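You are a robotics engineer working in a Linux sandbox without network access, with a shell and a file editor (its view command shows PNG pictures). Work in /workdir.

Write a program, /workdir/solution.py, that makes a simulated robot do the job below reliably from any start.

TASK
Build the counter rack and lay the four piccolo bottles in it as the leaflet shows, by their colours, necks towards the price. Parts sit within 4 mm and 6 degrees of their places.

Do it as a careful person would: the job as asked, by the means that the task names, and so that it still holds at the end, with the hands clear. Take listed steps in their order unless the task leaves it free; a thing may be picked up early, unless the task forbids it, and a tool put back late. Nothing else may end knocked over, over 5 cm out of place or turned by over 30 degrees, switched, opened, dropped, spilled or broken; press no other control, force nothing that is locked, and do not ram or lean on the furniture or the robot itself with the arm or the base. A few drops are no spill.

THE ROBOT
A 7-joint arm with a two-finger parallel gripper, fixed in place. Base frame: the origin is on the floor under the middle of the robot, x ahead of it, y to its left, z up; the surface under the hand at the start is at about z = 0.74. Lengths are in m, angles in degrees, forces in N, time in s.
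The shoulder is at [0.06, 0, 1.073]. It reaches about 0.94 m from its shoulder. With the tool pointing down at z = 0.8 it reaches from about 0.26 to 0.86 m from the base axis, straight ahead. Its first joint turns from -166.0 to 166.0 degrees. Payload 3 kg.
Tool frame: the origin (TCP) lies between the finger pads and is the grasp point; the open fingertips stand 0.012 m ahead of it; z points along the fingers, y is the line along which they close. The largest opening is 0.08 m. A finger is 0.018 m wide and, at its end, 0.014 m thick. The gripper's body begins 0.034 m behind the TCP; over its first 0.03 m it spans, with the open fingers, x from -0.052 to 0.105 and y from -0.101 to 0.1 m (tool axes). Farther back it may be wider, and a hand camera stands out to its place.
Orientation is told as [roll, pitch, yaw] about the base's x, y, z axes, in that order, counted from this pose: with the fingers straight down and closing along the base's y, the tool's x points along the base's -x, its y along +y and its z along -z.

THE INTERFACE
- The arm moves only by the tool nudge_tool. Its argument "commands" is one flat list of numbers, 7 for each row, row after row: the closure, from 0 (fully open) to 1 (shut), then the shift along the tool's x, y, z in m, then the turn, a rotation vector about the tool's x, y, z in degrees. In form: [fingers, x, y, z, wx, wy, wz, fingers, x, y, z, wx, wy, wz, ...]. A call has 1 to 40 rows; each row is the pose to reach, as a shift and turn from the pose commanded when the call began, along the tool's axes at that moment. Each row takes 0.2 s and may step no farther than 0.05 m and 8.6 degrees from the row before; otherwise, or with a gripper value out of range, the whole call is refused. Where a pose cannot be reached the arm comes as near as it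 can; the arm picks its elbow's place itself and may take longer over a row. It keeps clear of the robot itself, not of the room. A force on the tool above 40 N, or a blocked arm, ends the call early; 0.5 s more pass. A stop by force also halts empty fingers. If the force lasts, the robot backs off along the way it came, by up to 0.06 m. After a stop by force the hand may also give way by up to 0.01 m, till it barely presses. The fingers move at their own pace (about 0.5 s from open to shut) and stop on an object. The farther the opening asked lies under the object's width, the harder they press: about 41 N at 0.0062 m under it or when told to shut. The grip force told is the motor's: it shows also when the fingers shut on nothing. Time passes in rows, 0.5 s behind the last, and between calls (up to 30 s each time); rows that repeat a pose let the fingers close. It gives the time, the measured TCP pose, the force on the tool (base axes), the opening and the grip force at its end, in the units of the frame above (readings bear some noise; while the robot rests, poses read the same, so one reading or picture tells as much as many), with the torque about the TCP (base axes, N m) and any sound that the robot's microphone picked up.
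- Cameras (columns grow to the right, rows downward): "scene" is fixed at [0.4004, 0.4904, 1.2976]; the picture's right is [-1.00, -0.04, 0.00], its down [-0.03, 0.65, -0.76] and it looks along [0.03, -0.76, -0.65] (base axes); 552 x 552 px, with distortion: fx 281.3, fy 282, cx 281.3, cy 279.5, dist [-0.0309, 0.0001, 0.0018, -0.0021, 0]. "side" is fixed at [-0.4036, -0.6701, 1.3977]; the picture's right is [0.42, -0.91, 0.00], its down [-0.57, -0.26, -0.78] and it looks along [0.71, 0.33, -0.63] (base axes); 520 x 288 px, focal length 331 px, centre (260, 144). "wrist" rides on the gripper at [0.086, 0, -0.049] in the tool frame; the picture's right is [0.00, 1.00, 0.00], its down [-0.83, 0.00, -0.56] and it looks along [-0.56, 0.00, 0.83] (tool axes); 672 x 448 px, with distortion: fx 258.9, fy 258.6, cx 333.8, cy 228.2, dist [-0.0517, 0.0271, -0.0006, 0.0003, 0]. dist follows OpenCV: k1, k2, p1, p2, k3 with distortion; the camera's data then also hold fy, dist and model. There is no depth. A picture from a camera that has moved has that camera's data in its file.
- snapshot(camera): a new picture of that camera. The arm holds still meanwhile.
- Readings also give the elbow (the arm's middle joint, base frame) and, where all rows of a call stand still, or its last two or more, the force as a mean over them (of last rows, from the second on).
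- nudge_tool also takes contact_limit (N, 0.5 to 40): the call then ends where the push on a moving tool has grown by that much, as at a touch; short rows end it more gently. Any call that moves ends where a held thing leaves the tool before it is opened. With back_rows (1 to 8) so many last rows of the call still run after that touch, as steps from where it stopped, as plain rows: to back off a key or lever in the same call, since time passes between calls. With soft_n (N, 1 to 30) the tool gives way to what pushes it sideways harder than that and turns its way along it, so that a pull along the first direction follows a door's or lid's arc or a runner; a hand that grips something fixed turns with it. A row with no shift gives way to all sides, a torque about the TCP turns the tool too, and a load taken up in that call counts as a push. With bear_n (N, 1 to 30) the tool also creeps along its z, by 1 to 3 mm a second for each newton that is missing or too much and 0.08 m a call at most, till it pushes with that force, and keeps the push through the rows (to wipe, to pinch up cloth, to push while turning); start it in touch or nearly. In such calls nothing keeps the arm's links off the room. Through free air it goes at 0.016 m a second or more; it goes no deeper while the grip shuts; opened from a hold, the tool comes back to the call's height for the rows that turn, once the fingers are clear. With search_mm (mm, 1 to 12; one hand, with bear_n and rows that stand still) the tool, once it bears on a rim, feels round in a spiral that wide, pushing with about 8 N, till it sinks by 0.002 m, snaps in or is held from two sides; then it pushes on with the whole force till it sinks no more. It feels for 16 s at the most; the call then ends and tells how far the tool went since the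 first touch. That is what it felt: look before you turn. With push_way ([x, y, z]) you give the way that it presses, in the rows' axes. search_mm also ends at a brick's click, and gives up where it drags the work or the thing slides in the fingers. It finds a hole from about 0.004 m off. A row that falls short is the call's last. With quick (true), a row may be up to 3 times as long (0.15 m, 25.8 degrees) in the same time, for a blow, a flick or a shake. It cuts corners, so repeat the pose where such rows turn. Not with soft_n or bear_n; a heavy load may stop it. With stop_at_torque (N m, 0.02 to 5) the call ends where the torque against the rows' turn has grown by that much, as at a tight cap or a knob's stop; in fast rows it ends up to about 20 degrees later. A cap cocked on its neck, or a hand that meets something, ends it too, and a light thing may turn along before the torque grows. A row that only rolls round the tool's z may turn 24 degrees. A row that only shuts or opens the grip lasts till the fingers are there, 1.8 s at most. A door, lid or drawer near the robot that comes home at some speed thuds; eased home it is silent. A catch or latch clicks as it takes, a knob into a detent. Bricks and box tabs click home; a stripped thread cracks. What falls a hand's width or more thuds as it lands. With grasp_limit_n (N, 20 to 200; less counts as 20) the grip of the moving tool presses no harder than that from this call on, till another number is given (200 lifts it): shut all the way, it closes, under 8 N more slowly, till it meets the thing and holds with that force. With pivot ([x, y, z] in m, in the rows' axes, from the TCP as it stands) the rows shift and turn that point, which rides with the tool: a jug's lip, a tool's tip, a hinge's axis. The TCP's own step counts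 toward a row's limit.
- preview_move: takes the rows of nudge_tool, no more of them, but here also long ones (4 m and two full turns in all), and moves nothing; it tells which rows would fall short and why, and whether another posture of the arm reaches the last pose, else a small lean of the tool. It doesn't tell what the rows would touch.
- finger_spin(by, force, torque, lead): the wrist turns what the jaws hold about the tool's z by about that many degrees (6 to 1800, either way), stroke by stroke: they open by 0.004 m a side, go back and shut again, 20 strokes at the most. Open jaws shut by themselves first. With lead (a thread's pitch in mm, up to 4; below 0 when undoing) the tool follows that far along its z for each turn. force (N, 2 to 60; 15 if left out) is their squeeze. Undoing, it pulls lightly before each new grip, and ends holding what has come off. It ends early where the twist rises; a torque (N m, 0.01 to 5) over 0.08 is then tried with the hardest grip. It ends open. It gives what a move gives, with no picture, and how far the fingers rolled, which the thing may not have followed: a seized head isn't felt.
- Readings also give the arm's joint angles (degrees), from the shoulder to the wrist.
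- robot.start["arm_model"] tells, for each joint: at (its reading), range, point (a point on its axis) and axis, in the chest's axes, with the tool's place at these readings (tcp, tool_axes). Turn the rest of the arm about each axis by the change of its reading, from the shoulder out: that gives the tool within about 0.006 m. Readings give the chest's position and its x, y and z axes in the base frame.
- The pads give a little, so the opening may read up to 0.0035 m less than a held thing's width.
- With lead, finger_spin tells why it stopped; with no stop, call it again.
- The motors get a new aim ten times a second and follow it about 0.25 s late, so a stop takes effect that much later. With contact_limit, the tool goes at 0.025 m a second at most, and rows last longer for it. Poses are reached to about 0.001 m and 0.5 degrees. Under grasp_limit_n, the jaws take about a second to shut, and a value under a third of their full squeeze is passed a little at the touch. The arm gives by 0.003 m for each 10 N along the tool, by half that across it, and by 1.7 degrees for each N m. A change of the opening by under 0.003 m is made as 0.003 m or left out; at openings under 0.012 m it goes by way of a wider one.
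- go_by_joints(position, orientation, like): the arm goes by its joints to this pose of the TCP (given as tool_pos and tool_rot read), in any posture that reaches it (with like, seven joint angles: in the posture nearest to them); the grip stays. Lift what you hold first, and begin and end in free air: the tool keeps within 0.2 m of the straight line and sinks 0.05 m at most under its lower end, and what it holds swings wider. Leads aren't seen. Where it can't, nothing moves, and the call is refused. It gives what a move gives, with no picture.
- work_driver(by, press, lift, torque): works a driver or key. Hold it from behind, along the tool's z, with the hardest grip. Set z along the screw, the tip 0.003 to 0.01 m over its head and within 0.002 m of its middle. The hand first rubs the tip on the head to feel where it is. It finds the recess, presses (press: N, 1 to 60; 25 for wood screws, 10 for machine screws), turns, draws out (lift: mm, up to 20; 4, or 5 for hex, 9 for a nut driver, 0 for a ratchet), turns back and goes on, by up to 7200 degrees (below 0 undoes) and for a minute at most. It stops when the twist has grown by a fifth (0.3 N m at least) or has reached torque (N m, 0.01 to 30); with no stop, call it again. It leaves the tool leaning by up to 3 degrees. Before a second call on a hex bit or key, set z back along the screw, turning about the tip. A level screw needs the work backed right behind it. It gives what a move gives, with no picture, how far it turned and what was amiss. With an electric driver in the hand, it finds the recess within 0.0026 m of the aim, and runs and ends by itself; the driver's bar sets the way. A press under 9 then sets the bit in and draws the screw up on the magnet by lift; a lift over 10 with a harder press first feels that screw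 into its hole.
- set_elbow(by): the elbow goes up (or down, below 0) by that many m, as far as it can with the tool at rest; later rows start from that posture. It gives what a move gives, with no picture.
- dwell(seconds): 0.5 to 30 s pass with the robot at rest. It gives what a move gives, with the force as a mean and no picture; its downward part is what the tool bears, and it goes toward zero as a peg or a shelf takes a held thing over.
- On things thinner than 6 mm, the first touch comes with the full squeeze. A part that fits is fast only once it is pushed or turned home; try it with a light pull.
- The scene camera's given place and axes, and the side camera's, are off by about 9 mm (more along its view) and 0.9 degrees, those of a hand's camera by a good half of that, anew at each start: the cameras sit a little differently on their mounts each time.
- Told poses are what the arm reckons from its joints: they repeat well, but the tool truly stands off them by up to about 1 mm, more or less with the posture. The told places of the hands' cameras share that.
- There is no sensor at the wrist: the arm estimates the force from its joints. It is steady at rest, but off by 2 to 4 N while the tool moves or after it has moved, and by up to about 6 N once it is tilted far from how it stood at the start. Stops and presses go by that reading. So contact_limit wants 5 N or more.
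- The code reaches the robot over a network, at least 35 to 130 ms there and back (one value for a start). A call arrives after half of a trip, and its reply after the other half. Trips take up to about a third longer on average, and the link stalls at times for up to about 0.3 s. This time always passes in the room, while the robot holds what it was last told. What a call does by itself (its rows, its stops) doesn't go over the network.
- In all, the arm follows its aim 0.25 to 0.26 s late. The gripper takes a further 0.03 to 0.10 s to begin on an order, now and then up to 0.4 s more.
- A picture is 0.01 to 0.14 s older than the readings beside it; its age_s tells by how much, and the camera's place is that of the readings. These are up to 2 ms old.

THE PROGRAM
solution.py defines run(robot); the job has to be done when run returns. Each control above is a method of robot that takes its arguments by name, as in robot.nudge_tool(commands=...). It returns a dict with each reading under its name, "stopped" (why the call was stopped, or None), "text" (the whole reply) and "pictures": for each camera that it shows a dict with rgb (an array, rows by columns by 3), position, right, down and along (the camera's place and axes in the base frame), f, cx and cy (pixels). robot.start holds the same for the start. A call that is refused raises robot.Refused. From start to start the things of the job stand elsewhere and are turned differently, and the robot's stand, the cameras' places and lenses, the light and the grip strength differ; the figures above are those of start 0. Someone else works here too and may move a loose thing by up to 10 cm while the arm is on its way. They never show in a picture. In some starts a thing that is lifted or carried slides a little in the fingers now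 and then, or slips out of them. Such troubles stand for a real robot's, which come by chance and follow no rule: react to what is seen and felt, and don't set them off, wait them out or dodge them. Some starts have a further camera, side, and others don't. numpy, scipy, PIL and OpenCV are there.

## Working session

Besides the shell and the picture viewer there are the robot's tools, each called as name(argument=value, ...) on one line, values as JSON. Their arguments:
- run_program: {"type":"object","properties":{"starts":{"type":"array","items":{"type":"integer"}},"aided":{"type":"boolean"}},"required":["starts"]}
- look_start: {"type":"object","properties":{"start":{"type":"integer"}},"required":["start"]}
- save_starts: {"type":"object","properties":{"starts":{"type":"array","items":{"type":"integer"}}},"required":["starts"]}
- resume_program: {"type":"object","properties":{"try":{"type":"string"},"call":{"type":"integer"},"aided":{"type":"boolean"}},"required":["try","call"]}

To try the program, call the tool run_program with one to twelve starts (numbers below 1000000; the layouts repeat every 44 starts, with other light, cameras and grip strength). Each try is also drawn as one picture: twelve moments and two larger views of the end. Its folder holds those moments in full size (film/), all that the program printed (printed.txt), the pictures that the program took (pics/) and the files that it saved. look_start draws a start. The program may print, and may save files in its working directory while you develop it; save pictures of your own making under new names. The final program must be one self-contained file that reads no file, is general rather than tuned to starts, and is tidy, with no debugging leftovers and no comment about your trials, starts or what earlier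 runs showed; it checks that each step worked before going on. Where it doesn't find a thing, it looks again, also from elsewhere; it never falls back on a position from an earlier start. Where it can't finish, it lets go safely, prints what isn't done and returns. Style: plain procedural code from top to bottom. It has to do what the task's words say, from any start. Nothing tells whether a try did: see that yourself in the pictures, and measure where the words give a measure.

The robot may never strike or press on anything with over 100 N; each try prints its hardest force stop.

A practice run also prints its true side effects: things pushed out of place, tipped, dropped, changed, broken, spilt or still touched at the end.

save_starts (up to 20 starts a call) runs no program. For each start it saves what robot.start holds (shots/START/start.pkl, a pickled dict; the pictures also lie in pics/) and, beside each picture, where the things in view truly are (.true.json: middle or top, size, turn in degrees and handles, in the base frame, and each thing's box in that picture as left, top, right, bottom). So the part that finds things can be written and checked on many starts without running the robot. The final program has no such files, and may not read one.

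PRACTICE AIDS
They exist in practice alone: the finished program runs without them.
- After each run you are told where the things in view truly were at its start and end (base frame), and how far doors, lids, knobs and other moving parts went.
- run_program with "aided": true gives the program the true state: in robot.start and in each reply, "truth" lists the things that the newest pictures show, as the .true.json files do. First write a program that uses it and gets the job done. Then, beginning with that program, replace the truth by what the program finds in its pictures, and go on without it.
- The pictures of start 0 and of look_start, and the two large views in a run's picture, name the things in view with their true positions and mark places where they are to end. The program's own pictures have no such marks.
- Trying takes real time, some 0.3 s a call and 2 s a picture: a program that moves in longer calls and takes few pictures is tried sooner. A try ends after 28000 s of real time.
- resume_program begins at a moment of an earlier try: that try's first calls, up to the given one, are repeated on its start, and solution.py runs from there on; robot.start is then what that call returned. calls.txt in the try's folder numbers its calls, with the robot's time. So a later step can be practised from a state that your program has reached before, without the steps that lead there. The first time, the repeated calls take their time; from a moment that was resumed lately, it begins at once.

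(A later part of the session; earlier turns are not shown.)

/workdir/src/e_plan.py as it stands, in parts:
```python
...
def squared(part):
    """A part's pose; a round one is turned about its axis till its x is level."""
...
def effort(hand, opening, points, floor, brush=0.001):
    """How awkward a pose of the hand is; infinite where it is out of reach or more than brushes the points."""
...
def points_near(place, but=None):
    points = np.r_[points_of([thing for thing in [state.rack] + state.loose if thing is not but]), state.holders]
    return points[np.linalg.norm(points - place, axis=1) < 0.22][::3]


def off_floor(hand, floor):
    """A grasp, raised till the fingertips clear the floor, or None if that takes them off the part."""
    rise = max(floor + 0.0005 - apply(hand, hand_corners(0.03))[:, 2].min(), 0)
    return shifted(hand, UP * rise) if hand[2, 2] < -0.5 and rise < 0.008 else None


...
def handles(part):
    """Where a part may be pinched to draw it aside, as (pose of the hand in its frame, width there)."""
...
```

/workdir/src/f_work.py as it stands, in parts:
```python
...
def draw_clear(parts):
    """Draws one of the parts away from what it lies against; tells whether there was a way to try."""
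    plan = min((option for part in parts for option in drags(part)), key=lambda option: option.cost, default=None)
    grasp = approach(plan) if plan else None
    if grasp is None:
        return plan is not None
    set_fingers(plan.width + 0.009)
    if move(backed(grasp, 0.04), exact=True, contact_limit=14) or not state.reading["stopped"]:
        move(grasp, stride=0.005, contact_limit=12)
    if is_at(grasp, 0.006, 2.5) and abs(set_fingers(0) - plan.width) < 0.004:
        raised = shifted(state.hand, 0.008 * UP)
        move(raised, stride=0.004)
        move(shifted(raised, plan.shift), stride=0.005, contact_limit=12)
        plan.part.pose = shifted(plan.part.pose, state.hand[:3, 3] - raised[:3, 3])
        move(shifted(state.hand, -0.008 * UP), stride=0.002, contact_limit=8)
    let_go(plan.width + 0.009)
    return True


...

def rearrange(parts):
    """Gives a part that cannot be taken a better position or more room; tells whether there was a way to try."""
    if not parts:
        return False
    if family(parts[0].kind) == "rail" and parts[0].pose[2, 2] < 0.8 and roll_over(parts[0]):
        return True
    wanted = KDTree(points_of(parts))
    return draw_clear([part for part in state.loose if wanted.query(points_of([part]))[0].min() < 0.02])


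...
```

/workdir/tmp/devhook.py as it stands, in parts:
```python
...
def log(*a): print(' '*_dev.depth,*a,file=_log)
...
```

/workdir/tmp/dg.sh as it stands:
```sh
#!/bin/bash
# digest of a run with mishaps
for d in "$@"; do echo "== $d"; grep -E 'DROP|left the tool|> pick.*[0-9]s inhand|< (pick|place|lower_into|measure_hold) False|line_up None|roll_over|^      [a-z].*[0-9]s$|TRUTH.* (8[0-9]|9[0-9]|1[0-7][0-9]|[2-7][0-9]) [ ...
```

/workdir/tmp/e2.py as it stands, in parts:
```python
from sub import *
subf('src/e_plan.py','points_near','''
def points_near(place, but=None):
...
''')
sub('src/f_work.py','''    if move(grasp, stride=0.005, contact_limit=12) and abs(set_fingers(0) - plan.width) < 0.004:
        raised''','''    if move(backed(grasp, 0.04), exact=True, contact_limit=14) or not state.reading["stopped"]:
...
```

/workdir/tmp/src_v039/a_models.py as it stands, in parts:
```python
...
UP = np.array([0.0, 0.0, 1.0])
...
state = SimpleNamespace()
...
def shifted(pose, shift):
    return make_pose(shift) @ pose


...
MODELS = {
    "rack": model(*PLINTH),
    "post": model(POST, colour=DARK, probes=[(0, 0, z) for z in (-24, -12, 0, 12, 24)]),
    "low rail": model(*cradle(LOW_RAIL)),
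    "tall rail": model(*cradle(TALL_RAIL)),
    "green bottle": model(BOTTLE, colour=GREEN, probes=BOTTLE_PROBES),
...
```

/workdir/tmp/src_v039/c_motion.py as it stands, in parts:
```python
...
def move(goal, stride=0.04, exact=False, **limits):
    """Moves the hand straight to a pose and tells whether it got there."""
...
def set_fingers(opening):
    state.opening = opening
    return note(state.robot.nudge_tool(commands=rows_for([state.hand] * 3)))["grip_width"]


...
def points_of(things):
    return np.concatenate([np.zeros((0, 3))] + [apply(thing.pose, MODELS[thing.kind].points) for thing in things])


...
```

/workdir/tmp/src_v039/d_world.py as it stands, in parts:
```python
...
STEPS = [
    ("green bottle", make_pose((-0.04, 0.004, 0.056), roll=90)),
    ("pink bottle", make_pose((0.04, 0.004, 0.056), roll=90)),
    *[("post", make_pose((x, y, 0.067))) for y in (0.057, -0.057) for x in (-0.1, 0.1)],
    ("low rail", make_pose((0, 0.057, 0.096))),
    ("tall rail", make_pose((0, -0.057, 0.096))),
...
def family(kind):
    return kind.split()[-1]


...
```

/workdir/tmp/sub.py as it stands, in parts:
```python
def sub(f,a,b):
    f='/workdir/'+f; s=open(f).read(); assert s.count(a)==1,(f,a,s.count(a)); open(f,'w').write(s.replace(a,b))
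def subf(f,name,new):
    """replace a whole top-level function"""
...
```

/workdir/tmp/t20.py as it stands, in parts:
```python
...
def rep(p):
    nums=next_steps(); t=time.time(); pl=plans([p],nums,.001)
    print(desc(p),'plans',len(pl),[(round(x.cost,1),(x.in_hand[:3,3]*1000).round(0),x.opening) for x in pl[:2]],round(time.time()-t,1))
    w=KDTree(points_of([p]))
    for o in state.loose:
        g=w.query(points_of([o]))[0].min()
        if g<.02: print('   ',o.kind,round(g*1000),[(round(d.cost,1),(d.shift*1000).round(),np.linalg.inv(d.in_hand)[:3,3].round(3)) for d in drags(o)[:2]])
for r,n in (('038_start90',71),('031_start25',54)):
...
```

```bash
cd /workdir/tmp && cat > e3.py <<'E'
from sub import *
subf('src/e_plan.py','drags','''
def drags(part, wanted):
    """The ways to draw a part over the table so that the wanted one, itself or a neighbour, has more room, best first."""
    pose, points, own = squared(part), points_near(part.pose[:3, 3], part), points_of([part])[::8]
    others, floor, options = KDTree(np.r_[points, [UP * 2]]), own[:, 2].min() + 0.002, []
    crowd, bottle = others if part is wanted else KDTree(points_of([wanted])), family(part.kind) == "bottle"
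    body = own[MODELS[part.kind].points[::8, 2] < 0] if bottle and part is wanted else own
    length, from_rack = pose[:3, 0 if family(part.kind) == "rail" else 2], pose[:3, 3] - state.rack.pose[:3, 3]
    hands = [(off_floor(pose @ handle, floor), width) for handle, width in handles(part)]
    hands = [(effort(hand, width + 0.009, points, floor), hand, width) for hand, width in hands if hand is not None]
    for aside, ahead in product((0, -0.017, 0.017, -0.03, 0.03, -0.055, 0.055), (0, 0.04, 0.09, 0.13, -0.04)):
        shift = (np.cross(UP, length) * aside + length * ahead) * [1, 1, 0]
        gaps = [others.query(own + shift * share + 0.006 * UP)[0].min() for share in np.linspace(0, 1, 7)]
        before, after = (crowd.query(body + shift * share + 0.006 * UP)[0].min() for share in (0, 1))
        gain, outwards = min(after, 0.025) - before, np.linalg.norm(from_rack + shift) - np.linalg.norm(from_rack)
        if gain < 0.004 or min(gaps) < min(gaps[0] - 0.001, 0.004):
            continue
        for cost, hand, width in hands:
            cost += effort(shifted(hand, shift), width + 0.009, points, floor) + 20 * np.linalg.norm(shift) - 500 * gain
            cost += 40 * max(outwards, 0) if bottle else 60 * abs(ahead)
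            in_hand = np.linalg.inv(hand) @ pose
            options.append(SimpleNamespace(cost=cost, part=part, shift=shift, width=width, in_hand=in_hand))
    return sorted((option for option in options if option.cost < np.inf), key=lambda option: option.cost)
''')
sub('src/f_work.py','''    """Draws one of the parts away from what it lies against; tells whether there was a way to try."""
    plan = min((option for part in parts for option in drags(part)), key=lambda option: option.cost, default=None)
''','''    """Draws one of the parts and what it lies against apart; tells whether there was a way to try."""
    pairs = [(part, wanted) for part, wanted in product(state.loose, parts)
             if KDTree(points_of([wanted])).query(points_of([part]))[0].min() < 0.02]
    plan = min((option for pair in pairs for option in drags(*pair)), key=lambda option: option.cost, default=None)
''')
subf('src/f_work.py','rearrange','''
def rearrange(parts):
    """Gives a part that cannot be taken a better position or more room; tells whether there was a way to try."""
    fallen = [part for part in parts if family(part.kind) == "rail" and part.pose[2, 2] < 0.8]
    return any(map(roll_over, fallen)) or draw_clear(parts)
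''')
sub('tmp/t20.py','drags(o)','drags(o,p)')
E
python e3.py; cd ..; export OMP_NUM_THREADS=1; python tmp/t20.py
cat > tmp/postdrop.py <<'E'


_rng=np.random.default_rng(int(_time.time()*1000)%100000); _drops=[0]; _pick=pick
def next_steps():
    numbers=[n for n in (2,3,4,5) if n not in state.placed]
    return sorted(numbers,key=lambda number: -np.hypot(*(state.rack.pose @ STEPS[number][1])[:2, 3]))
def pick(plan):
    fresh=not plan.part.stray and plan.part.pose[2,3]>.79 and not any(np.linalg.norm(plan.part.pose[:2,3]-q)<.02 for q in _spots)
    spot=plan.part.pose[:2,3].copy(); ok=_pick(plan)
    if ok and fresh and _drops[0]<MAXDROPS:
        _drops[0]+=1; _spots.append(spot); up=_rng.uniform(0,.07)
        move(shifted(state.hand,np.r_[_rng.normal(size=2)*.002,up]))
        log('DROP',plan.number,round(up,3)); set_fingers(.03); state.held=None; state.setbacks=0
        return False
    return ok
_spots=[]; MAXDROPS=2
def _verdict():
    return f'drops {_drops[0]} setbacks {state.setbacks}'
E
./build.sh tmp/devhook.py tmp/postdrop.py
```

```text
[675.5 155.5 759.8] tilt 0.2 head 134 m-0.01/147 plans 0 [] 0.3
    low rail 4 [(np.float64(-5.8), array([-15.,  -8.,   0.]), array([0.066, 0.   , 0.017])), (np.float64(-5.6), array([-15.,  -8.,   0.]), array([ 0.066, -0.   ,  0.017]))]
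    post 0 [(np.float64(-5.8), array([22., 21., -0.]), array([-0.   ,  0.005,  0.041])), (np.float64(-4.8), array([22., 21., -0.]), array([0.   , 0.005, 0.041]))]
[671.  123.3 760.1] tilt 0.4 head 128 m+0.02/149 plans 0 [] 0.6
    post 0 []
    low rail 6 [(np.float64(-2.0), array([-38.,  21.,  -0.]), array([ 0.066, -0.   ,  0.017])), (np.float64(-1.7), array([-38.,  21.,  -0.]), array([0.066, 0.   , 0.017]))]
[738. 208. 759.] tilt 0.0 head 130 m+0.03/50 plans 2 [(np.float64(17.1), array([-25.,  -0.,  19.]), 0.036), (np.float64(18.1), array([-25.,  -0.,  19.]), 0.028)] 0.3
    post 0 [(np.float64(-2.2), array([-13., -11.,   0.]), array([0.   , 0.004, 0.041])), (np.float64(-1.4), array([-13., -11.,   0.]), array([0.   , 0.004, 0.041]))]
[738. 208. 759.] tilt 0.0 head 135 m+0.03/50 plans 0 [] 0.3
    post 0 [(np.float64(-4.2), array([-12., -12.,   0.]), array([0.   , 0.004, 0.041])), (np.float64(-3.3), array([-12., -12.,   0.]), array([0.   , 0.004, 0.041]))]
[738. 208. 759.] tilt 0.0 head 140 m+0.03/50 plans 0 [] 0.3
    post 0 [(np.float64(-5.6), array([-11., -13.,   0.]), array([-0.   ,  0.004,  0.041])), (np.float64(-4.5), array([-11., -13.,   0.]), array([-0.   ,  0.004,  0.041]))]
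1405 solution.py
```

run_program(starts=[132,133,134,135,136,137,138,139,140,141,142,143], aided=true)

```text
start 132: the program ran to its end; ended at 1302 s after 635 calls; force stops 0; side effects: none; picture: runs/041_start132/film.png
truly, at the start (base frame, m): rack plinth middle [0.346, -0.327, 0.767], turned 111.0 degrees; rack post middle [0.233, -0.574, 0.798], turned -138.0 degrees; rack post middle [0.189, -0.615, 0.798], turned -138.0 degrees; rack post middle [0.144, -0.655, 0.798], turned -138.0 degrees; rack post middle [0.1, -0.696, 0.798], turned -138.0 degrees; low cradle rail middle [0.106, -0.568, 0.762], turned -138.0 degrees; tall cradle rail middle [0.045, -0.502, 0.768], turned -138.0 degrees; piccolo bottle middle [0.574, -0.054, 0.775], turned -45.0 degrees; piccolo bottle middle [0.522, -0.001, 0.775], turned -45.0 degrees; piccolo bottle middle [0.627, -0.106, 0.775], turned -45.0 degrees; piccolo bottle middle [0.679, -0.159, 0.775], turned -45.0 degrees; parts board middle [0.099, -0.561, 0.754], turned -138.0 degrees; leaflet middle [0.487, -0.63, 0.873], turned -125.0 degrees
truly, at the end (base frame, m): rack plinth middle [0.346, -0.327, 0.767], turned 111.0 degrees; rack post middle [0.328, -0.44, 0.807], turned -131.0 degrees; rack post middle [0.434, -0.4, 0.807], turned -98.0 degrees; rack post middle [0.257, -0.253, 0.807], turned 153.0 degrees; rack post middle [0.363, -0.213, 0.807], turned -90.0 degrees; low cradle rail middle [0.105, -0.569, 0.762], turned -138.0 degrees; tall cradle rail middle [0.045, -0.502, 0.768], turned -138.0 degrees; piccolo bottle middle [0.574, -0.054, 0.775], turned -45.0 degrees; piccolo bottle middle [0.522, -0.001, 0.775], turned -45.0 degrees; piccolo bottle middle [0.627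, -0.106, 0.775], turned -45.0 degrees; piccolo bottle middle [0.679, -0.159, 0.775], turned -45.0 degrees; parts board middle [0.099, -0.561, 0.754], turned -138.0 degrees; parts board middle [0.598, -0.08, 0.747], turned -135.0 degrees; leaflet middle [0.487, -0.63, 0.873], turned -125.0 degrees
Not done: step 1, a green bottle.
Not done: step 2, a pink bottle.
Not done: step 5, a post.
Not done: step 7, a low rail.
Not done: step 8, a tall rail.
Not done: step 9, a pink bottle.
Not done: step 10, a green bottle.
placed 3 pics 148 cpu 770 drops 2 setbacks 33

start 133: the program ran to its end; ended at 274 s after 177 calls; force stops 0; side effects: none; picture: runs/041_start133/film.png
truly, at the start (base frame, m): rack plinth middle [0.376, 0.492, 0.767], turned 26.0 degrees; rack post middle [0.616, 0.401, 0.798], turned -43.0 degrees; rack post middle [0.66, 0.361, 0.798], turned -43.0 degrees; rack post middle [0.704, 0.32, 0.798], turned -43.0 degrees; rack post middle [0.748, 0.279, 0.798], turned -43.0 degrees; low cradle rail middle [0.649, 0.308, 0.762], turned -44.0 degrees; tall cradle rail middle [0.56, 0.208, 0.768], turned -43.0 degrees; piccolo bottle middle [0.151, 0.688, 0.775], turned 38.0 degrees; piccolo bottle middle [0.092, 0.642, 0.775], turned 38.0 degrees; piccolo bottle middle [0.209, 0.733, 0.775], turned 38.0 degrees; piccolo bottle middle [0.268, 0.778, 0.775], turned 38.0 degrees; parts board middle [0.18, 0.708, 0.747], turned -52.0 degrees; parts board middle [0.614, 0.267, 0.754], turned -43.0 degrees
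truly, at the end (base frame, m): rack plinth middle [0.376, 0.492, 0.767], turned 26.0 degrees; rack post middle [0.49, 0.485, 0.807], turned -32.0 degrees; rack post middle [0.261, 0.499, 0.807], turned -32.0 degrees; rack post middle [0.311, 0.397, 0.807], turned -7.0 degrees; rack post middle [0.441, 0.587, 0.807], turned -114.0 degrees; low cradle rail middle [0.649, 0.308, 0.762], turned -44.0 degrees; tall cradle rail middle [0.56, 0.208, 0.768], turned -43.0 degrees; piccolo bottle middle [0.151, 0.688, 0.775], turned 38.0 degrees; piccolo bottle middle [0.092, 0.642, 0.775], turned 38.0 degrees; piccolo bottle middle [0.209, 0.733, 0.775], turned 38.0 degrees; piccolo bottle middle [0.268, 0.778, 0.775], turned 38.0 degrees; leaflet middle [0.546, 0.787, 0.873], turned -37.0 degrees; parts board middle [0.614, 0.267, 0.754], turned -43.0 degrees
Not done: step 1, a green bottle.
Not done: step 2, a pink bottle.
Not done: step 7, a low rail.
Not done: step 8, a tall rail.
Not done: step 9, a pink bottle.
Not done: step 10, a green bottle.
placed 4 pics 42 cpu 39 drops 2 setbacks 1

start 134: the program ran to its end; ended at 229 s after 134 calls; force stops 0; side effects: none; picture: runs/041_start134/film.png
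truly, at the start (base frame, m): rack plinth middle [0.432, 0.426, 0.767], turned 122.0 degrees; rack post middle [0.636, 0.317, 0.798], turned -47.0 degrees; rack post middle [0.677, 0.273, 0.798], turned -47.0 degrees; rack post middle [0.718, 0.229, 0.798], turned -47.0 degrees; rack post middle [0.76, 0.186, 0.798], turned -47.0 degrees; low cradle rail middle [0.635, 0.169, 0.762], turned -60.0 degrees; tall cradle rail middle [0.567, 0.128, 0.768], turned -47.0 degrees; piccolo bottle middle [0.168, 0.601, 0.775], turned 49.0 degrees; piccolo bottle middle [0.119, 0.545, 0.775], turned 49.0 degrees; piccolo bottle middle [0.217, 0.656, 0.775], turned 49.0 degrees; piccolo bottle middle [0.266, 0.712, 0.775], turned 49.0 degrees; parts board middle [0.625, 0.182, 0.754], turned -47.0 degrees
truly, at the end (base frame, m): rack plinth middle [0.432, 0.426, 0.767], turned 122.0 degrees; rack post middle [0.427, 0.541, 0.807], turned 2.0 degrees; rack post middle [0.533, 0.371, 0.807], turned -10.0 degrees; rack post middle [0.331, 0.482, 0.807], turned 11.0 degrees; rack post middle [0.436, 0.311, 0.807], turned -32.0 degrees; low cradle rail middle [0.635, 0.169, 0.762], turned -60.0 degrees; tall cradle rail middle [0.567, 0.128, 0.768], turned -47.0 degrees; piccolo bottle middle [0.168, 0.601, 0.775], turned 49.0 degrees; piccolo bottle middle [0.119, 0.545, 0.775], turned 49.0 degrees; piccolo bottle middle [0.217, 0.656, 0.775], turned 49.0 degrees; piccolo bottle middle [0.266, 0.712, 0.775], turned 49.0 degrees; leaflet middle [0.606, 0.647, 0.873], turned -52.0 degrees; parts board middle [0.625, 0.182, 0.754], turned -47.0 degrees
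Not done: step 1, a green bottle.
Not done: step 2, a pink bottle.
Not done: step 7, a low rail.
Not done: step 8, a tall rail.
Not done: step 9, a pink bottle.
Not done: step 10, a green bottle.
placed 4 pics 35 cpu 80 drops 0 setbacks 0

start 135: the program ran to its end; ended at 289 s after 183 calls; force stops 0; side effects: none; picture: runs/041_start135/film.png
truly, at the start (base frame, m): rack plinth middle [0.518, 0.428, 0.767], turned -147.0 degrees; rack post middle [0.709, 0.34, 0.798], turned -47.0 degrees; rack post middle [0.75, 0.296, 0.798], turned -47.0 degrees; rack post middle [0.791, 0.252, 0.798], turned -47.0 degrees; rack post middle [0.833, 0.209, 0.798], turned -47.0 degrees; low cradle rail middle [0.705, 0.213, 0.762], turned -47.0 degrees; tall cradle rail middle [0.64, 0.151, 0.768], turned -47.0 degrees; piccolo bottle middle [0.261, 0.591, 0.775], turned 39.0 degrees; piccolo bottle middle [0.203, 0.544, 0.775], turned 39.0 degrees; piccolo bottle middle [0.318, 0.638, 0.775], turned 39.0 degrees; piccolo bottle middle [0.375, 0.684, 0.775], turned 39.0 degrees; parts board middle [0.289, 0.612, 0.747], turned -51.0 degrees
truly, at the end (base frame, m): rack plinth middle [0.518, 0.428, 0.767], turned -147.0 degrees; rack post middle [0.569, 0.53, 0.807], turned -22.0 degrees; rack post middle [0.632, 0.434, 0.807], turned -44.0 degrees; rack post middle [0.403, 0.42, 0.807], turned -2.0 degrees; rack post middle [0.465, 0.325, 0.807], turned -29.0 degrees; low cradle rail middle [0.705, 0.213, 0.762], turned -47.0 degrees; tall cradle rail middle [0.64, 0.151, 0.768], turned -47.0 degrees; piccolo bottle middle [0.261, 0.591, 0.775], turned 39.0 degrees; piccolo bottle middle [0.203, 0.544, 0.775], turned 39.0 degrees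; piccolo bottle middle [0.318, 0.638, 0.775], turned 39.0 degrees; piccolo bottle middle [0.375, 0.684, 0.775], turned 39.0 degrees; leaflet middle [0.659, 0.665, 0.873], turned -47.0 degrees; parts board middle [0.698, 0.206, 0.754], turned -47.0 degrees
Not done: step 1, a green bottle.
Not done: step 2, a pink bottle.
Not done: step 7, a low rail.
Not done: step 8, a tall rail.
Not done: step 9, a pink bottle.
Not done: step 10, a green bottle.
placed 4 pics 45 cpu 37 drops 2 setbacks 1

start 136: the program ran to its end; ended at 331 s after 179 calls; force stops 0; side effects: none; picture: runs/041_start136/film.png
truly, at the start (base frame, m): rack plinth middle [0.369, 0.429, 0.767], turned -20.0 degrees; rack post middle [0.582, 0.347, 0.798], turned -40.0 degrees; rack post middle [0.628, 0.308, 0.798], turned -40.0 degrees; rack post middle [0.674, 0.27, 0.798], turned -40.0 degrees; rack post middle [0.721, 0.232, 0.798], turned -40.0 degrees; low cradle rail middle [0.576, 0.219, 0.762], turned 138.0 degrees; tall cradle rail middle [0.536, 0.151, 0.768], turned -40.0 degrees; piccolo bottle middle [0.117, 0.637, 0.775], turned 37.0 degrees; piccolo bottle middle [0.058, 0.593, 0.775], turned 37.0 degrees; piccolo bottle middle [0.176, 0.682, 0.775], turned 37.0 degrees; piccolo bottle middle [0.236, 0.726, 0.775], turned 37.0 degrees; parts board middle [0.147, 0.657, 0.747], turned -53.0 degrees
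truly, at the end (base frame, m): rack plinth middle [0.369, 0.43, 0.767], turned -20.0 degrees; rack post middle [0.256, 0.41, 0.807], turned -98.0 degrees; rack post middle [0.294, 0.518, 0.807], turned 21.0 degrees; rack post middle [0.482, 0.45, 0.807], turned -8.0 degrees; rack post middle [0.443, 0.342, 0.807], turned -20.0 degrees; low cradle rail middle [0.576, 0.219, 0.762], turned 138.0 degrees; tall cradle rail middle [0.536, 0.151, 0.768], turned -40.0 degrees; piccolo bottle middle [0.117, 0.637, 0.775], turned 37.0 degrees; piccolo bottle middle [0.058, 0.593, 0.775], turned 37.0 degrees; piccolo bottle middle [0.176, 0.682, 0.775], turned 37.0 degrees; piccolo bottle middle [0.236, 0.726, 0.775], turned 37.0 degrees; leaflet middle [0.664, 0.615, 0.873], turned -59.0 degrees; parts board middle [0.588, 0.212, 0.754], turned -40.0 degrees
Not done: step 1, a green bottle.
Not done: step 2, a pink bottle.
Not done: step 7, a low rail.
Not done: step 8, a tall rail.
Not done: step 9, a pink bottle.
Not done: step 10, a green bottle.
placed 4 pics 45 cpu 71 drops 2 setbacks 1

start 137: the program ran to its end; ended at 291 s after 179 calls; force stops 0; side effects: none; picture: runs/041_start137/film.png
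truly, at the start (base frame, m): rack plinth middle [0.398, 0.39, 0.767], turned 78.0 degrees; rack post middle [0.619, 0.301, 0.798], turned -44.0 degrees; rack post middle [0.663, 0.259, 0.798], turned -44.0 degrees; rack post middle [0.706, 0.218, 0.798], turned -44.0 degrees; rack post middle [0.749, 0.176, 0.798], turned -44.0 degrees; low cradle rail middle [0.616, 0.184, 0.762], turned -63.0 degrees; tall cradle rail middle [0.56, 0.108, 0.768], turned -44.0 degrees; piccolo bottle middle [0.188, 0.61, 0.775], turned 46.0 degrees; piccolo bottle middle [0.137, 0.556, 0.775], turned 46.0 degrees; piccolo bottle middle [0.239, 0.663, 0.775], turned 46.0 degrees; piccolo bottle middle [0.29, 0.716, 0.775], turned 46.0 degrees; parts board middle [0.615, 0.166, 0.754], turned -44.0 degrees
truly, at the end (base frame, m): rack plinth middle [0.398, 0.39, 0.767], turned 78.0 degrees; rack post middle [0.475, 0.475, 0.807], turned -11.0 degrees; rack post middle [0.365, 0.5, 0.807], turned 12.0 degrees; rack post middle [0.432, 0.279, 0.807], turned -31.0 degrees; rack post middle [0.322, 0.305, 0.807], turned -12.0 degrees; low cradle rail middle [0.616, 0.184, 0.762], turned -63.0 degrees; tall cradle rail middle [0.56, 0.108, 0.768], turned -44.0 degrees; piccolo bottle middle [0.188, 0.61, 0.775], turned 46.0 degrees; piccolo bottle middle [0.137, 0.556, 0.775], turned 46.0 degrees; piccolo bottle middle [0.239, 0.663, 0.775], turned 46.0 degrees; piccolo bottle middle [0.29, 0.716, 0.775], turned 46.0 degrees; parts board middle [0.615, 0.166, 0.754], turned -44.0 degrees; leaflet middle [0.644, 0.658, 0.873], turned -51.0 degrees
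Not done: step 1, a green bottle.
Not done: step 2, a pink bottle.
Not done: step 7, a low rail.
Not done: step 8, a tall rail.
Not done: step 9, a pink bottle.
Not done: step 10, a green bottle.
placed 4 pics 46 cpu 42 drops 2 setbacks 1

start 138: the program ran to its end; ended at 293 s after 175 calls; force stops 0; side effects: none; picture: runs/041_start138/film.png
truly, at the start (base frame, m): rack plinth middle [0.437, 0.395, 0.767], turned -150.0 degrees; rack post middle [0.691, 0.348, 0.798], turned -47.0 degrees; rack post middle [0.732, 0.305, 0.798], turned -47.0 degrees; rack post middle [0.774, 0.261, 0.798], turned -47.0 degrees; rack post middle [0.815, 0.218, 0.798], turned -47.0 degrees; low cradle rail middle [0.688, 0.221, 0.762], turned -47.0 degrees; tall cradle rail middle [0.622, 0.159, 0.768], turned -47.0 degrees; piccolo bottle middle [0.225, 0.597, 0.775], turned 47.0 degrees; piccolo bottle middle [0.175, 0.543, 0.775], turned 47.0 degrees; piccolo bottle middle [0.276, 0.651, 0.775], turned 47.0 degrees; piccolo bottle middle [0.327, 0.705, 0.775], turned 47.0 degrees; parts board middle [0.68, 0.214, 0.754], turned -47.0 degrees
truly, at the end (base frame, m): rack plinth middle [0.437, 0.396, 0.767], turned -150.0 degrees; rack post middle [0.495, 0.494, 0.807], turned -30.0 degrees; rack post middle [0.552, 0.396, 0.807], turned -40.0 degrees; rack post middle [0.322, 0.395, 0.807], turned -20.0 degrees; rack post middle [0.379, 0.296, 0.807], turned -18.0 degrees; low cradle rail middle [0.688, 0.221, 0.762], turned -47.0 degrees; tall cradle rail middle [0.622, 0.159, 0.768], turned -47.0 degrees; piccolo bottle middle [0.225, 0.597, 0.775], turned 47.0 degrees; piccolo bottle middle [0.175, 0.543, 0.775], turned 47.0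 degrees; piccolo bottle middle [0.276, 0.651, 0.775], turned 47.0 degrees; piccolo bottle middle [0.327, 0.705, 0.775], turned 47.0 degrees; leaflet middle [0.712, 0.588, 0.873], turned -42.0 degrees; parts board middle [0.68, 0.214, 0.754], turned -47.0 degrees
Not done: step 1, a green bottle.
Not done: step 2, a pink bottle.
Not done: step 7, a low rail.
Not done: step 8, a tall rail.
Not done: step 9, a pink bottle.
Not done: step 10, a green bottle.
placed 4 pics 42 cpu 39 drops 2 setbacks 1

start 139: the program ran to its end; ended at 359 s after 190 calls; force stops 0; side effects: none; picture: runs/041_start139/film.png
truly, at the start (base frame, m): rack plinth middle [0.517, 0.099, 0.767], turned 144.0 degrees; rack post middle [0.635, -0.147, 0.798], turned -100.0 degrees; rack post middle [0.625, -0.207, 0.798], turned -100.0 degrees; rack post middle [0.615, -0.266, 0.798], turned -100.0 degrees; rack post middle [0.605, -0.325, 0.798], turned -100.0 degrees; low cradle rail middle [0.531, -0.221, 0.762], turned -100.0 degrees; tall cradle rail middle [0.443, -0.206, 0.768], turned -100.0 degrees; piccolo bottle middle [0.502, 0.479, 0.775], turned 4.0 degrees; piccolo bottle middle [0.428, 0.474, 0.775], turned 4.0 degrees; piccolo bottle middle [0.576, 0.484, 0.775], turned 4.0 degrees; piccolo bottle middle [0.65, 0.489, 0.775], turned 4.0 degrees; parts board middle [0.521, -0.22, 0.754], turned -100.0 degrees
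truly, at the end (base frame, m): rack plinth middle [0.516, 0.1, 0.767], turned 144.0 degrees; rack post middle [0.63, 0.087, 0.807], turned -87.0 degrees; rack post middle [0.401, 0.111, 0.807], turned 167.0 degrees; rack post middle [0.468, 0.204, 0.807], turned -50.0 degrees; rack post middle [0.564, -0.004, 0.807], turned -45.0 degrees; low cradle rail middle [0.531, -0.221, 0.762], turned -100.0 degrees; tall cradle rail middle [0.443, -0.206, 0.768], turned -100.0 degrees; piccolo bottle middle [0.502, 0.479, 0.775], turned 4.0 degrees; piccolo bottle middle [0.428, 0.474, 0.775], turned 4.0 degrees; piccolo bottle middle [0.576, 0.484, 0.775], turned 4.0 degrees; piccolo bottle middle [0.65, 0.489, 0.775], turned 4.0 degrees; leaflet middle [0.842, 0.144, 0.873], turned -89.0 degrees; parts board middle [0.521, -0.22, 0.754], turned -100.0 degrees
Not done: step 1, a green bottle.
Not done: step 2, a pink bottle.
Not done: step 7, a low rail.
Not done: step 8, a tall rail.
Not done: step 9, a pink bottle.
Not done: step 10, a green bottle.
placed 4 pics 48 cpu 57 drops 2 setbacks 1

start 140: the program ran to its end; ended at 294 s after 176 calls; force stops 0; side effects: none; picture: runs/041_start140/film.png
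truly, at the start (base frame, m): rack plinth middle [0.332, 0.383, 0.767], turned 174.0 degrees; rack post middle [0.635, 0.286, 0.798], turned -49.0 degrees; rack post middle [0.674, 0.241, 0.798], turned -49.0 degrees; rack post middle [0.714, 0.196, 0.798], turned -49.0 degrees; rack post middle [0.754, 0.151, 0.798], turned -49.0 degrees; low cradle rail middle [0.627, 0.159, 0.762], turned -49.0 degrees; tall cradle rail middle [0.559, 0.099, 0.768], turned -49.0 degrees; piccolo bottle middle [0.061, 0.599, 0.775], turned 47.0 degrees; piccolo bottle middle [0.011, 0.545, 0.775], turned 47.0 degrees; piccolo bottle middle [0.112, 0.653, 0.775], turned 47.0 degrees; piccolo bottle middle [0.162, 0.707, 0.775], turned 47.0 degrees; parts board middle [0.619, 0.152, 0.754], turned -49.0 degrees
truly, at the end (base frame, m): rack plinth middle [0.332, 0.383, 0.767], turned 174.0 degrees; rack post middle [0.436, 0.43, 0.807], turned -41.0 degrees; rack post middle [0.425, 0.317, 0.807], turned -11.0 degrees; rack post middle [0.238, 0.449, 0.807], turned 19.0 degrees; rack post middle [0.227, 0.336, 0.807], turned -7.0 degrees; low cradle rail middle [0.627, 0.159, 0.762], turned -49.0 degrees; tall cradle rail middle [0.559, 0.099, 0.768], turned -49.0 degrees; piccolo bottle middle [0.061, 0.599, 0.775], turned 47.0 degrees; piccolo bottle middle [0.011, 0.545, 0.775], turned 47.0 degrees; piccolo bottle middle [0.112, 0.653, 0.775], turned 47.0 degrees; piccolo bottle middle [0.162, 0.707, 0.775], turned 47.0 degrees; leaflet middle [0.524, 0.647, 0.873], turned -46.0 degrees; parts board middle [0.619, 0.152, 0.754], turned -49.0 degrees
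Not done: step 1, a green bottle.
Not done: step 2, a pink bottle.
Not done: step 7, a low rail.
Not done: step 8, a tall rail.
Not done: step 9, a pink bottle.
Not done: step 10, a green bottle.
placed 4 pics 42 cpu 37 drops 2 setbacks 1

start 141: the program ran to its end; ended at 287 s after 167 calls; force stops 0; side effects: none; picture: runs/041_start141/film.png
truly, at the start (base frame, m): rack plinth middle [0.441, 0.424, 0.767], turned -130.0 degrees; rack post middle [0.651, 0.292, 0.798], turned -46.0 degrees; rack post middle [0.693, 0.249, 0.798], turned -46.0 degrees; rack post middle [0.735, 0.206, 0.798], turned -46.0 degrees; rack post middle [0.777, 0.163, 0.798], turned -46.0 degrees; low cradle rail middle [0.65, 0.165, 0.762], turned -46.0 degrees; tall cradle rail middle [0.575, 0.113, 0.768], turned 157.0 degrees; piccolo bottle middle [0.17, 0.597, 0.775], turned 49.0 degrees; piccolo bottle middle [0.121, 0.542, 0.775], turned 49.0 degrees; piccolo bottle middle [0.219, 0.653, 0.775], turned 49.0 degrees; piccolo bottle middle [0.268, 0.708, 0.775], turned 49.0 degrees; parts board middle [0.195, 0.623, 0.747], turned -41.0 degrees
truly, at the end (base frame, m): rack plinth middle [0.441, 0.425, 0.767], turned -130.0 degrees; rack post middle [0.549, 0.464, 0.807], turned 9.0 degrees; rack post middle [0.463, 0.538, 0.807], turned -11.0 degrees; rack post middle [0.42, 0.312, 0.807], turned -12.0 degrees; rack post middle [0.333, 0.386, 0.807], turned -10.0 degrees; low cradle rail middle [0.65, 0.165, 0.762], turned -46.0 degrees; tall cradle rail middle [0.575, 0.112, 0.768], turned 157.0 degrees; piccolo bottle middle [0.17, 0.597, 0.775], turned 49.0 degrees; piccolo bottle middle [0.121, 0.542, 0.775], turned 49.0 degrees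; piccolo bottle middle [0.219, 0.653, 0.775], turned 49.0 degrees; piccolo bottle middle [0.268, 0.708, 0.775], turned 49.0 degrees; leaflet middle [0.72, 0.54, 0.873], turned -49.0 degrees; parts board middle [0.643, 0.158, 0.754], turned -46.0 degrees
Not done: step 1, a green bottle.
Not done: step 2, a pink bottle.
Not done: step 7, a low rail.
Not done: step 8, a tall rail.
Not done: step 9, a pink bottle.
Not done: step 10, a green bottle.
placed 4 pics 41 cpu 36 drops 2 setbacks 1

start 142: the program ran to its end; ended at 567 s after 300 calls; force stops 0; side effects: none; picture: runs/041_start142/film.png
truly, at the start (base frame, m): rack plinth middle [0.366, 0.414, 0.767], turned 10.0 degrees; rack post middle [0.635, 0.353, 0.798], turned -45.0 degrees; rack post middle [0.677, 0.311, 0.798], turned -45.0 degrees; rack post middle [0.72, 0.268, 0.798], turned -45.0 degrees; rack post middle [0.763, 0.226, 0.798], turned -45.0 degrees; low cradle rail middle [0.636, 0.225, 0.762], turned -45.0 degrees; tall cradle rail middle [0.572, 0.161, 0.768], turned -45.0 degrees; piccolo bottle middle [0.149, 0.626, 0.775], turned 41.0 degrees; piccolo bottle middle [0.093, 0.578, 0.775], turned 41.0 degrees; piccolo bottle middle [0.204, 0.675, 0.775], turned 41.0 degrees; piccolo bottle middle [0.259, 0.724, 0.775], turned 41.0 degrees; parts board middle [0.176, 0.648, 0.747], turned -49.0 degrees
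truly, at the end (base frame, m): rack plinth middle [0.366, 0.414, 0.767], turned 10.0 degrees; rack post middle [0.454, 0.487, 0.807], turned 12.0 degrees; rack post middle [0.62, 0.499, 0.75], turned 41.0 degrees; rack post middle [0.474, 0.376, 0.807], turned -12.0 degrees; rack post middle [0.257, 0.453, 0.807], turned -7.0 degrees; low cradle rail middle [0.636, 0.225, 0.762], turned -45.0 degrees; tall cradle rail middle [0.572, 0.161, 0.768], turned -45.0 degrees; piccolo bottle middle [0.149, 0.626, 0.775], turned 41.0 degrees; piccolo bottle middle [0.093, 0.578, 0.775], turned 41.0 degrees; piccolo bottle middle [0.204, 0.675, 0.775], turned 41.0 degrees; piccolo bottle middle [0.259, 0.724, 0.775], turned 41.0 degrees; leaflet middle [0.63, 0.687, 0.873], turned -42.0 degrees
Not done: step 1, a green bottle.
Not done: step 2, a pink bottle.
Not done: step 5, a post.
Not done: step 7, a low rail.
Not done: step 8, a tall rail.
Not done: step 9, a pink bottle.
Not done: step 10, a green bottle.
placed 3 pics 78 cpu 127 drops 2 setbacks 34

start 143: the program ran to its end; ended at 288 s after 172 calls; force stops 0; side effects: none; picture: runs/041_start143/film.png
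truly, at the start (base frame, m): rack plinth middle [0.364, 0.344, 0.767], turned -3.0 degrees; rack post middle [0.619, 0.243, 0.798], turned -36.0 degrees; rack post middle [0.668, 0.208, 0.798], turned -36.0 degrees; rack post middle [0.716, 0.172, 0.798], turned -36.0 degrees; rack post middle [0.765, 0.137, 0.798], turned -36.0 degrees; low cradle rail middle [0.611, 0.092, 0.762], turned -42.0 degrees; tall cradle rail middle [0.586, 0.045, 0.768], turned -36.0 degrees; piccolo bottle middle [0.11, 0.577, 0.775], turned 56.0 degrees; piccolo bottle middle [0.068, 0.516, 0.775], turned 56.0 degrees; piccolo bottle middle [0.151, 0.638, 0.775], turned 56.0 degrees; piccolo bottle middle [0.193, 0.699, 0.775], turned 56.0 degrees; leaflet middle [0.629, 0.565, 0.873], turned -43.0 degrees; parts board middle [0.131, 0.605, 0.747], turned -34.0 degrees
truly, at the end (base frame, m): rack plinth middle [0.364, 0.344, 0.767], turned -3.0 degrees; rack post middle [0.467, 0.395, 0.807], turned -10.0 degrees; rack post middle [0.46, 0.282, 0.807], turned -23.0 degrees; rack post middle [0.261, 0.293, 0.807], turned 6.0 degrees; rack post middle [0.267, 0.407, 0.807], turned 10.0 degrees; low cradle rail middle [0.611, 0.092, 0.762], turned -42.0 degrees; tall cradle rail middle [0.586, 0.045, 0.768], turned -36.0 degrees; piccolo bottle middle [0.11, 0.577, 0.775], turned 56.0 degrees; piccolo bottle middle [0.068, 0.516, 0.775], turned 56.0 degrees; piccolo bottle middle [0.151, 0.638, 0.775], turned 56.0 degrees; piccolo bottle middle [0.193, 0.699, 0.775], turned 56.0 degrees; leaflet middle [0.629, 0.565, 0.873], turned -43.0 degrees; parts board middle [0.633, 0.109, 0.754], turned -36.0 degrees
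Not done: step 1, a green bottle.
Not done: step 2, a pink bottle.
Not done: step 7, a low rail.
Not done: step 8, a tall rail.
Not done: step 9, a pink bottle.
Not done: step 10, a green bottle.
placed 4 pics 44 cpu 37 drops 2 setbacks 1
```

```bash
cd /workdir && N=45 tmp/dg.sh runs/041_start132 | cut -c1-130; grep -n 'check_place' runs/041_start132/log.txt | head -30; echo; N=30 tmp/dg.sh runs/041_start142; grep -A12 -m1 '< survey' runs/041_start134/log.txt | cut -c1-120;  grep -m1 '< calib' runs/041_start134/log.txt
```

```text
== runs/041_start132
 > find_rack [-45, 0, 45 ..7]
 < find_rack True 
      post(188.3 -615.0 797.8 | 0.0 0.0 0.0) m+0.01/110s
 > pick plan -0.5 #4 o0.036 post(188.3 -615.0 797.8 | 0.0 0.0 0.0) m+0.01/110s inhand(0.0 -0.0 17.0 | -180.0 0.0 -90.0)
 DROP 2 0.037
 DROP 5 0.033
  TRUTH rack post [0.073, -0.638, 0.759] -67.0 90 75
      post(72.6 -637.4 758.4 | 90.2 -0.1 113.2) m-0.01/158s
 > pick plan 15.8 #3 o0.028 post(72.6 -637.4 758.4 | 90.2 -0.1 113.2) m-0.01/158s inhand(18.1 0.0 25.0 | -130.0 -0.0 90.0)
 < plans []  
109:  > check_place 4 [view]
112:  < check_place True cpu0.1 
203:  > check_place 2 [view]
206:  < check_place True cpu0.2 
312:  > check_place 5 [view]
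315:  < check_place True cpu0.3 
366:  > check_place 3 [view]
369:  < check_place True cpu0.3 
381:  > check_place 4 [view, view]
384:  < check_place False cpu0.0 
385:  > check_place 2 [view, view]
388:  < check_place True cpu0.2 
389:  > check_place 5 [view, view]
392:  < check_place True cpu0.2 
393:  > check_place 3 [view, view]
396:  < check_place True cpu0.2 
416:  > check_place 2 [view, view]
419:  < check_place True cpu0.2 
420:  > check_place 5 [view, view]
423:  < check_place True cpu0.2 
424:  > check_place 3 [view, view]
427:  < check_place True cpu0.2 
428:  > check_place 4 [view, view]
431:  < check_place False cpu0.0 
503:  > check_place 2 [view, view]
506:  < check_place True cpu0.3 
507:  > check_place 5 [view, view]
510:  < check_place True cpu0.3 
511:  > check_place 3 [view, view]
514:  < check_place True cpu0.3 

== runs/041_start142
 > find_rack [45, 0, -45 ..7]
 < find_rack True 
 DROP 3 0.04
 DROP 5 0.011
   [96] the held thing left the tool; the commanded pose is now the measured one 
  < line_up None  
 < place False 
  TRUTH rack post [0.619, 0.498, 0.75] 41.0 90 154
      post(720.0 268.0 800.0 | -179.9 -0.1 -99.2) m+0.16/139s
      post(762.6 225.8 799.8 | 0.2 0.0 -131.5) m+0.15/142s
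      post(618.8 498.1 750.8 | 89.7 0.0 39.9) m-0.08/144s
 > pick plan -2.1 #5 o0.036 post(720.0 268.0 800.0 | -179.9 -0.1 -99.2) m+0.16/139s inhand(-0.0 -0.0 17.0 | 0.0 0.0 90.0)
 > pick plan 0.7 #2 o0.036 post(762.6 225.8 799.8 | 0.2 0.0 -131.5) m+0.15/142s inhand(0.0 0.0 17.0 | -180.0 0.0 -75.0)
 > pick plan 10.0 #4 o0.036 post(618.8 498.1 750.8 | 89.7 0.0 39.9) m-0.08/144s inhand(7.0 0.0 17.1 | -135.0 0.0 90.0)
 < pick False 
      post(620.0 499.1 750.9 | 89.7 0.0 40.8) m+0.06/46s
 > pick plan 13.2 #4 o0.036 post(620.0 499.1 750.9 | 89.7 0.0 40.8) m+0.06/46s inhand(-12.6 0.0 13.4 | -66.0 0.0 90.0)
 < pick False 
      post(619.8 498.9 750.9 | 89.7 0.0 41.4) m+0.05/46s
 > pick plan 15.7 #4 o0.036 post(619.8 498.9 750.9 | 89.7 0.0 41.4) m+0.05/46s inhand(7.0 0.0 17.1 | -135.0 0.0 90.0)
 < pick False 
      post(619.9 499.3 751.0 | 89.7 0.0 41.4) m+0.09/42s
 > pick plan 19.5 #4 o0.036 post(619.9 499.3 751.0 | 89.7 0.0 41.4) m+0.09/42s inhand(-24.5 0.0 18.7 | -66.0 0.0 90.0)
 < pick False 
      post(619.7 499.2 751.0 | 89.7 0.1 41.3) m+0.02/45s
 < plans []  
 > pick plan 20.6 #4 o0.036 post(619.7 499.2 751.0 | 89.7 0.1 41.3) m+0.02/45s inhand(7.0 0.0 17.1 | -135.0 0.0 90.0)
 < pick False 
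      post(619.1 499.4 751.0 | 89.7 0.0 41.2) m+0.09/42s
 < plans []  
 < survey None cpu38.9 
      post(635.8 316.5 798.2 | 179.7 -0.1 -88.9) m+0.21/90s
      post(677.2 272.9 798.0 | -179.7 0.0 -162.7) m+0.20/93s
      post(760.1 185.6 797.1 | 179.8 0.1 63.6) m+0.18/104s
      post(718.8 229.2 797.3 | -179.8 -0.3 -160.8) m+0.18/97s
      green bottle(167.9 600.5 772.7 | 89.8 0.1 48.6) m+0.23/87
      pink bottle(118.9 544.7 772.4 | 89.3 0.2 48.6) m+0.22/92
      tall rail(567.0 126.6 745.7 | 0.6 0.6 133.4) m+0.20/196
      pink bottle(217.1 656.4 772.0 | 89.7 -0.1 48.8) m+0.19/83
      green bottle(265.5 711.6 773.0 | 90.2 0.0 49.2) m+0.17/80
      low rail(634.8 168.8 745.6 | 1.3 0.1 119.8) m+0.15/174
 < plans [plan -1.6 #5 o0.036 post(635.8 316.5 798.2 | 179.7 -0.1 -88.9) m+0.21/90s inhand(0.0 0.0 17.0 | 0.0 0.0 75.0),
 > pick plan -1.6 #5 o0.036 post(635.8 316.5 798.2 | 179.7 -0.1 -88.9) m+0.21/90s inhand(0.0 0.0 17.0 | 0.0 0.0 75.0)
 < calibrate_on_rack True cpu7.8 (array([  8.4 ,  -3.64, -16.18,   0.08,   0.42,   0.04]), '(431.6 426.0 738.7 | -0.0 -0.0 121.6)')
```

```bash
cd /workdir && sed -n '372,384p;396,432p' runs/041_start132/log.txt | sed -E 's/ q \[[^]]*\]//' | cut -c1-150; grep -n -A14 '> pick plan 10.0' runs/041_start142/log.txt | sed -E 's/ q \[[^]]*\]//' | cut -c1-230; grep STOP runs/041_start142/log.txt | sed -E 's/ q \[[^]]*\]//'| cut -c1-230
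```

```text
  [177] t 287.9 5  [0.2457, -0.2447, 0.8452] [0.3, -48.6, -39.3] F [-2.3, -1.3, 1.1] w 0.08  
  [178] t 288.7 5  [0.2456, -0.2446, 0.8451] [0.3, -48.6, -39.3] F [-2.6, -1.4, 1.3] w 0.08  
  [179] t 289.5 5  [0.2456, -0.2446, 0.8451] [0.3, -48.6, -39.3] F [-2.6, -1.2, 1.2] w 0.08  
  [180] pic 43
  [181] t 290.4 5  [0.2456, -0.2446, 0.8451] [0.3, -48.6, -39.3] F [-2.5, -1.2, 1.3] w 0.08  
  [182] t 291.1 5  [0.2456, -0.2446, 0.8451] [0.3, -48.6, -39.3] F [-2.5, -1.3, 1.2] w 0.08  
  [183] t 291.9 5  [0.2456, -0.2446, 0.8451] [0.3, -48.6, -39.3] F [-2.5, -1.2, 1.3] w 0.08  
  [184] pic 44
  < best_fit rack(345.7 -327.1 739.9 | 0.2 -0.2 110.8) m+0.11/768  
  > check_place 4 [view, view]
   < best_fit post(434.6 -400.3 807.0 | 0.0 0.0 110.8) m-0.57/0  
   < best_fit post(434.6 -400.3 807.0 | 0.0 0.0 110.8) m-0.57/0  
  < check_place False cpu0.0 
  < check_place True cpu0.2 
 < inspect_rack True cpu1.0 
 < plans []  
 > draw_clear []
 < draw_clear False cpu0.0 
 < plans []  
 [185] t 293.7 4  [0.2456, -0.2446, 0.8451] [0.3, -48.6, -39.3] F [-2.4, -1.3, 1.2] w 0.08  
 [186] t 294.5 4  [0.2456, -0.2446, 0.8451] [0.3, -48.6, -39.3] F [-2.4, -1.3, 1.3] w 0.08  
 [187] t 295.2 4  [0.2456, -0.2446, 0.8451] [0.3, -48.6, -39.3] F [-2.5, -1.3, 1.3] w 0.08  
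 [188] t 296.4 3  [0.2456, -0.2446, 0.8451] [0.3, -48.6, -39.3] F [-2.5, -1.3, 1.3] w 0.08  
 > inspect_rack
  [189] t 297.2 5  [0.2456, -0.2446, 0.8451] [0.3, -48.6, -39.3] F [-2.6, -1.3, 1.3] w 0.08  
  [190] t 298.0 5  [0.2456, -0.2446, 0.8451] [0.3, -48.6, -39.3] F [-2.5, -1.4, 1.3] w 0.08  
  [191] t 298.8 5  [0.2456, -0.2446, 0.8451] [0.3, -48.6, -39.3] F [-2.5, -1.3, 1.3] w 0.08  
  [192] pic 45
  [193] t 299.7 5  [0.2456, -0.2446, 0.8451] [0.3, -48.6, -39.3] F [-2.5, -1.5, 1.1] w 0.08  
  [194] t 300.5 5  [0.2456, -0.2446, 0.8451] [0.3, -48.6, -39.3] F [-2.5, -1.3, 1.3] w 0.08  
  [195] t 301.3 5  [0.2456, -0.2446, 0.8451] [0.3, -48.6, -39.3] F [-2.6, -1.2, 1.3] w 0.08  
  [196] pic 46
  < best_fit rack(345.7 -326.8 740.0 | 0.2 -0.2 111.0) m+0.12/765  
  > check_place 2 [view, view]
   < best_fit post(328.7 -441.3 806.5 | 0.3 0.1 111.1) m+0.14/48  
   < best_fit rack(345.7 -326.8 740.0 | 0.2 -0.2 111.0) m+0.11/717  
  < check_place True cpu0.2 
  > check_place 5 [view, view]
   < best_fit post(363.0 -213.1 806.7 | -0.1 0.0 111.1) m+0.22/85  
   < best_fit rack(345.7 -326.7 740.0 | 0.2 -0.2 111.0) m+0.11/681  
  < check_place True cpu0.2 
  > check_place 3 [view, view]
   < best_fit post(255.7 -252.9 806.6 | -0.1 0.4 112.8) m+0.10/122  
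   < best_fit rack(345.7 -326.7 740.0 | 0.2 -0.2 111.0) m+0.11/645  
  < check_place True cpu0.2 
  > check_place 4 [view, view]
   < best_fit post(434.7 -399.6 807.0 | 0.0 0.0 111.0) m-0.57/0  
   < best_fit post(434.7 -399.6 807.0 | 0.0 0.0 111.0) m-0.57/0  
  < check_place False cpu0.0 
 < inspect_rack True cpu0.9 
492: > pick plan 10.0 #4 o0.036 post(618.8 498.1 750.8 | 89.7 0.0 39.9) m-0.08/144s inhand(7.0 0.0 17.1 | -135.0 0.0 90.0)
493-  [170] t 340.6 5  [0.2563, 0.4469, 1.0501] [0.5, -1.8, 70.3] F [-1.1, 2.1, -1.0] w 0.0797  
494-  [171] t 344.9 19  [0.6634, 0.4429, 1.0505] [0.2, 44.8, -50.4] F [-1.9, 1.2, -1.9] w 0.0797  
495-  [172] t 355.2 7 {'contact_limit': 14} [0.6656, 0.4454, 0.8257] [2.2, 44.8, -48.2] F [-1.6, 0.3, 3.0] w 0.0796 STOP stopped in row 7: the force on the tool changed by as much as was asked; the commanded pose now lies on the r
496- < pick False cpu0.0 
497- [173] t 356.8 5  [0.6659, 0.446, 0.9491] [1.7, 44.8, -48.6] F [-1.0, 1.0, -0.7] w 0.0797  
498- [174] t 357.9 3  [0.6659, 0.4459, 0.9489] [1.7, 44.8, -48.6] F [-1.1, 0.9, -0.7] w 0.0797  
499- > survey [0.67 0.45 0.83]
500-  [175] t 359.5 5  [0.6658, 0.4461, 1.0836] [1.7, 44.8, -48.6] F [-0.7, 1.8, -0.9] w 0.0797  
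501-  [176] t 360.6 13  [0.6574, 0.4392, 1.0832] [1.5, 42.0, -39.7] F [-1.2, 3.5, -0.9] w 0.0797  
502-  [177] t 361.6 12  [0.6559, 0.4378, 1.0832] [1.7, 42.1, -38.8] F [-0.3, 2.4, -1.3] w 0.0797  
503-  [178] t 362.5 12  [0.6551, 0.437, 1.0834] [1.8, 41.6, -38.1] F [-0.6, 2.3, -1.8] w 0.0797  
504-  [179] pic 45
505-  < best_fit tall rail(571.9 160.0 748.3 | -0.3 0.2 135.6) m+0.14/99  
506-  < best_fit low rail(635.8 223.2 747.0 | 0.1 0.5 135.3) m+0.15/67  
   [96] t 168.1 7  [0.4726, 0.3747, 0.9549] [-0.2, -0.1, 54.8] F [1.5, 2.0, -1.0] w 0.0 STOP stopped in row 7: the held thing left the tool; the commanded pose is now the measured one 
  [172] t 355.2 7 {'contact_limit': 14} [0.6656, 0.4454, 0.8257] [2.2, 44.8, -48.2] F [-1.6, 0.3, 3.0] w 0.0796 STOP stopped in row 7: the force on the tool changed by as much as was asked; the commanded pose now lies on the row's
  [181] t 374.7 7 {'contact_limit': 14} [0.5893, 0.5353, 0.8497] [0.6, -24.4, -49.3] F [0.2, 2.4, 1.2] w 0.0797 STOP stopped in row 6: the force on the tool changed by as much as was asked; the commanded pose now lies on the row's
  [199] t 409.5 7 {'contact_limit': 14} [0.58, 0.5453, 0.8319] [0.9, -24.2, -48.9] F [0.0, 0.8, -0.5] w 0.0797 STOP stopped in row 7: the force on the tool changed by as much as was asked; the commanded pose now lies on the row's 
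  [220] t 448.3 2 {'contact_limit': 14} [0.588, 0.5349, 0.8225] [0.0, -24.1, -48.8] F [-0.5, 0.9, -0.7] w 0.0364 STOP stopped in row 1: the force on the tool changed by as much as was asked; the commanded pose now lies on the row'
  [244] t 492.1 2 {'contact_limit': 14} [0.5836, 0.5402, 0.8135] [0.9, -23.9, -48.7] F [-0.6, 1.7, -0.6] w 0.0361 STOP stopped in row 1: the force on the tool changed by as much as was asked; the commanded pose now lies on the row
```

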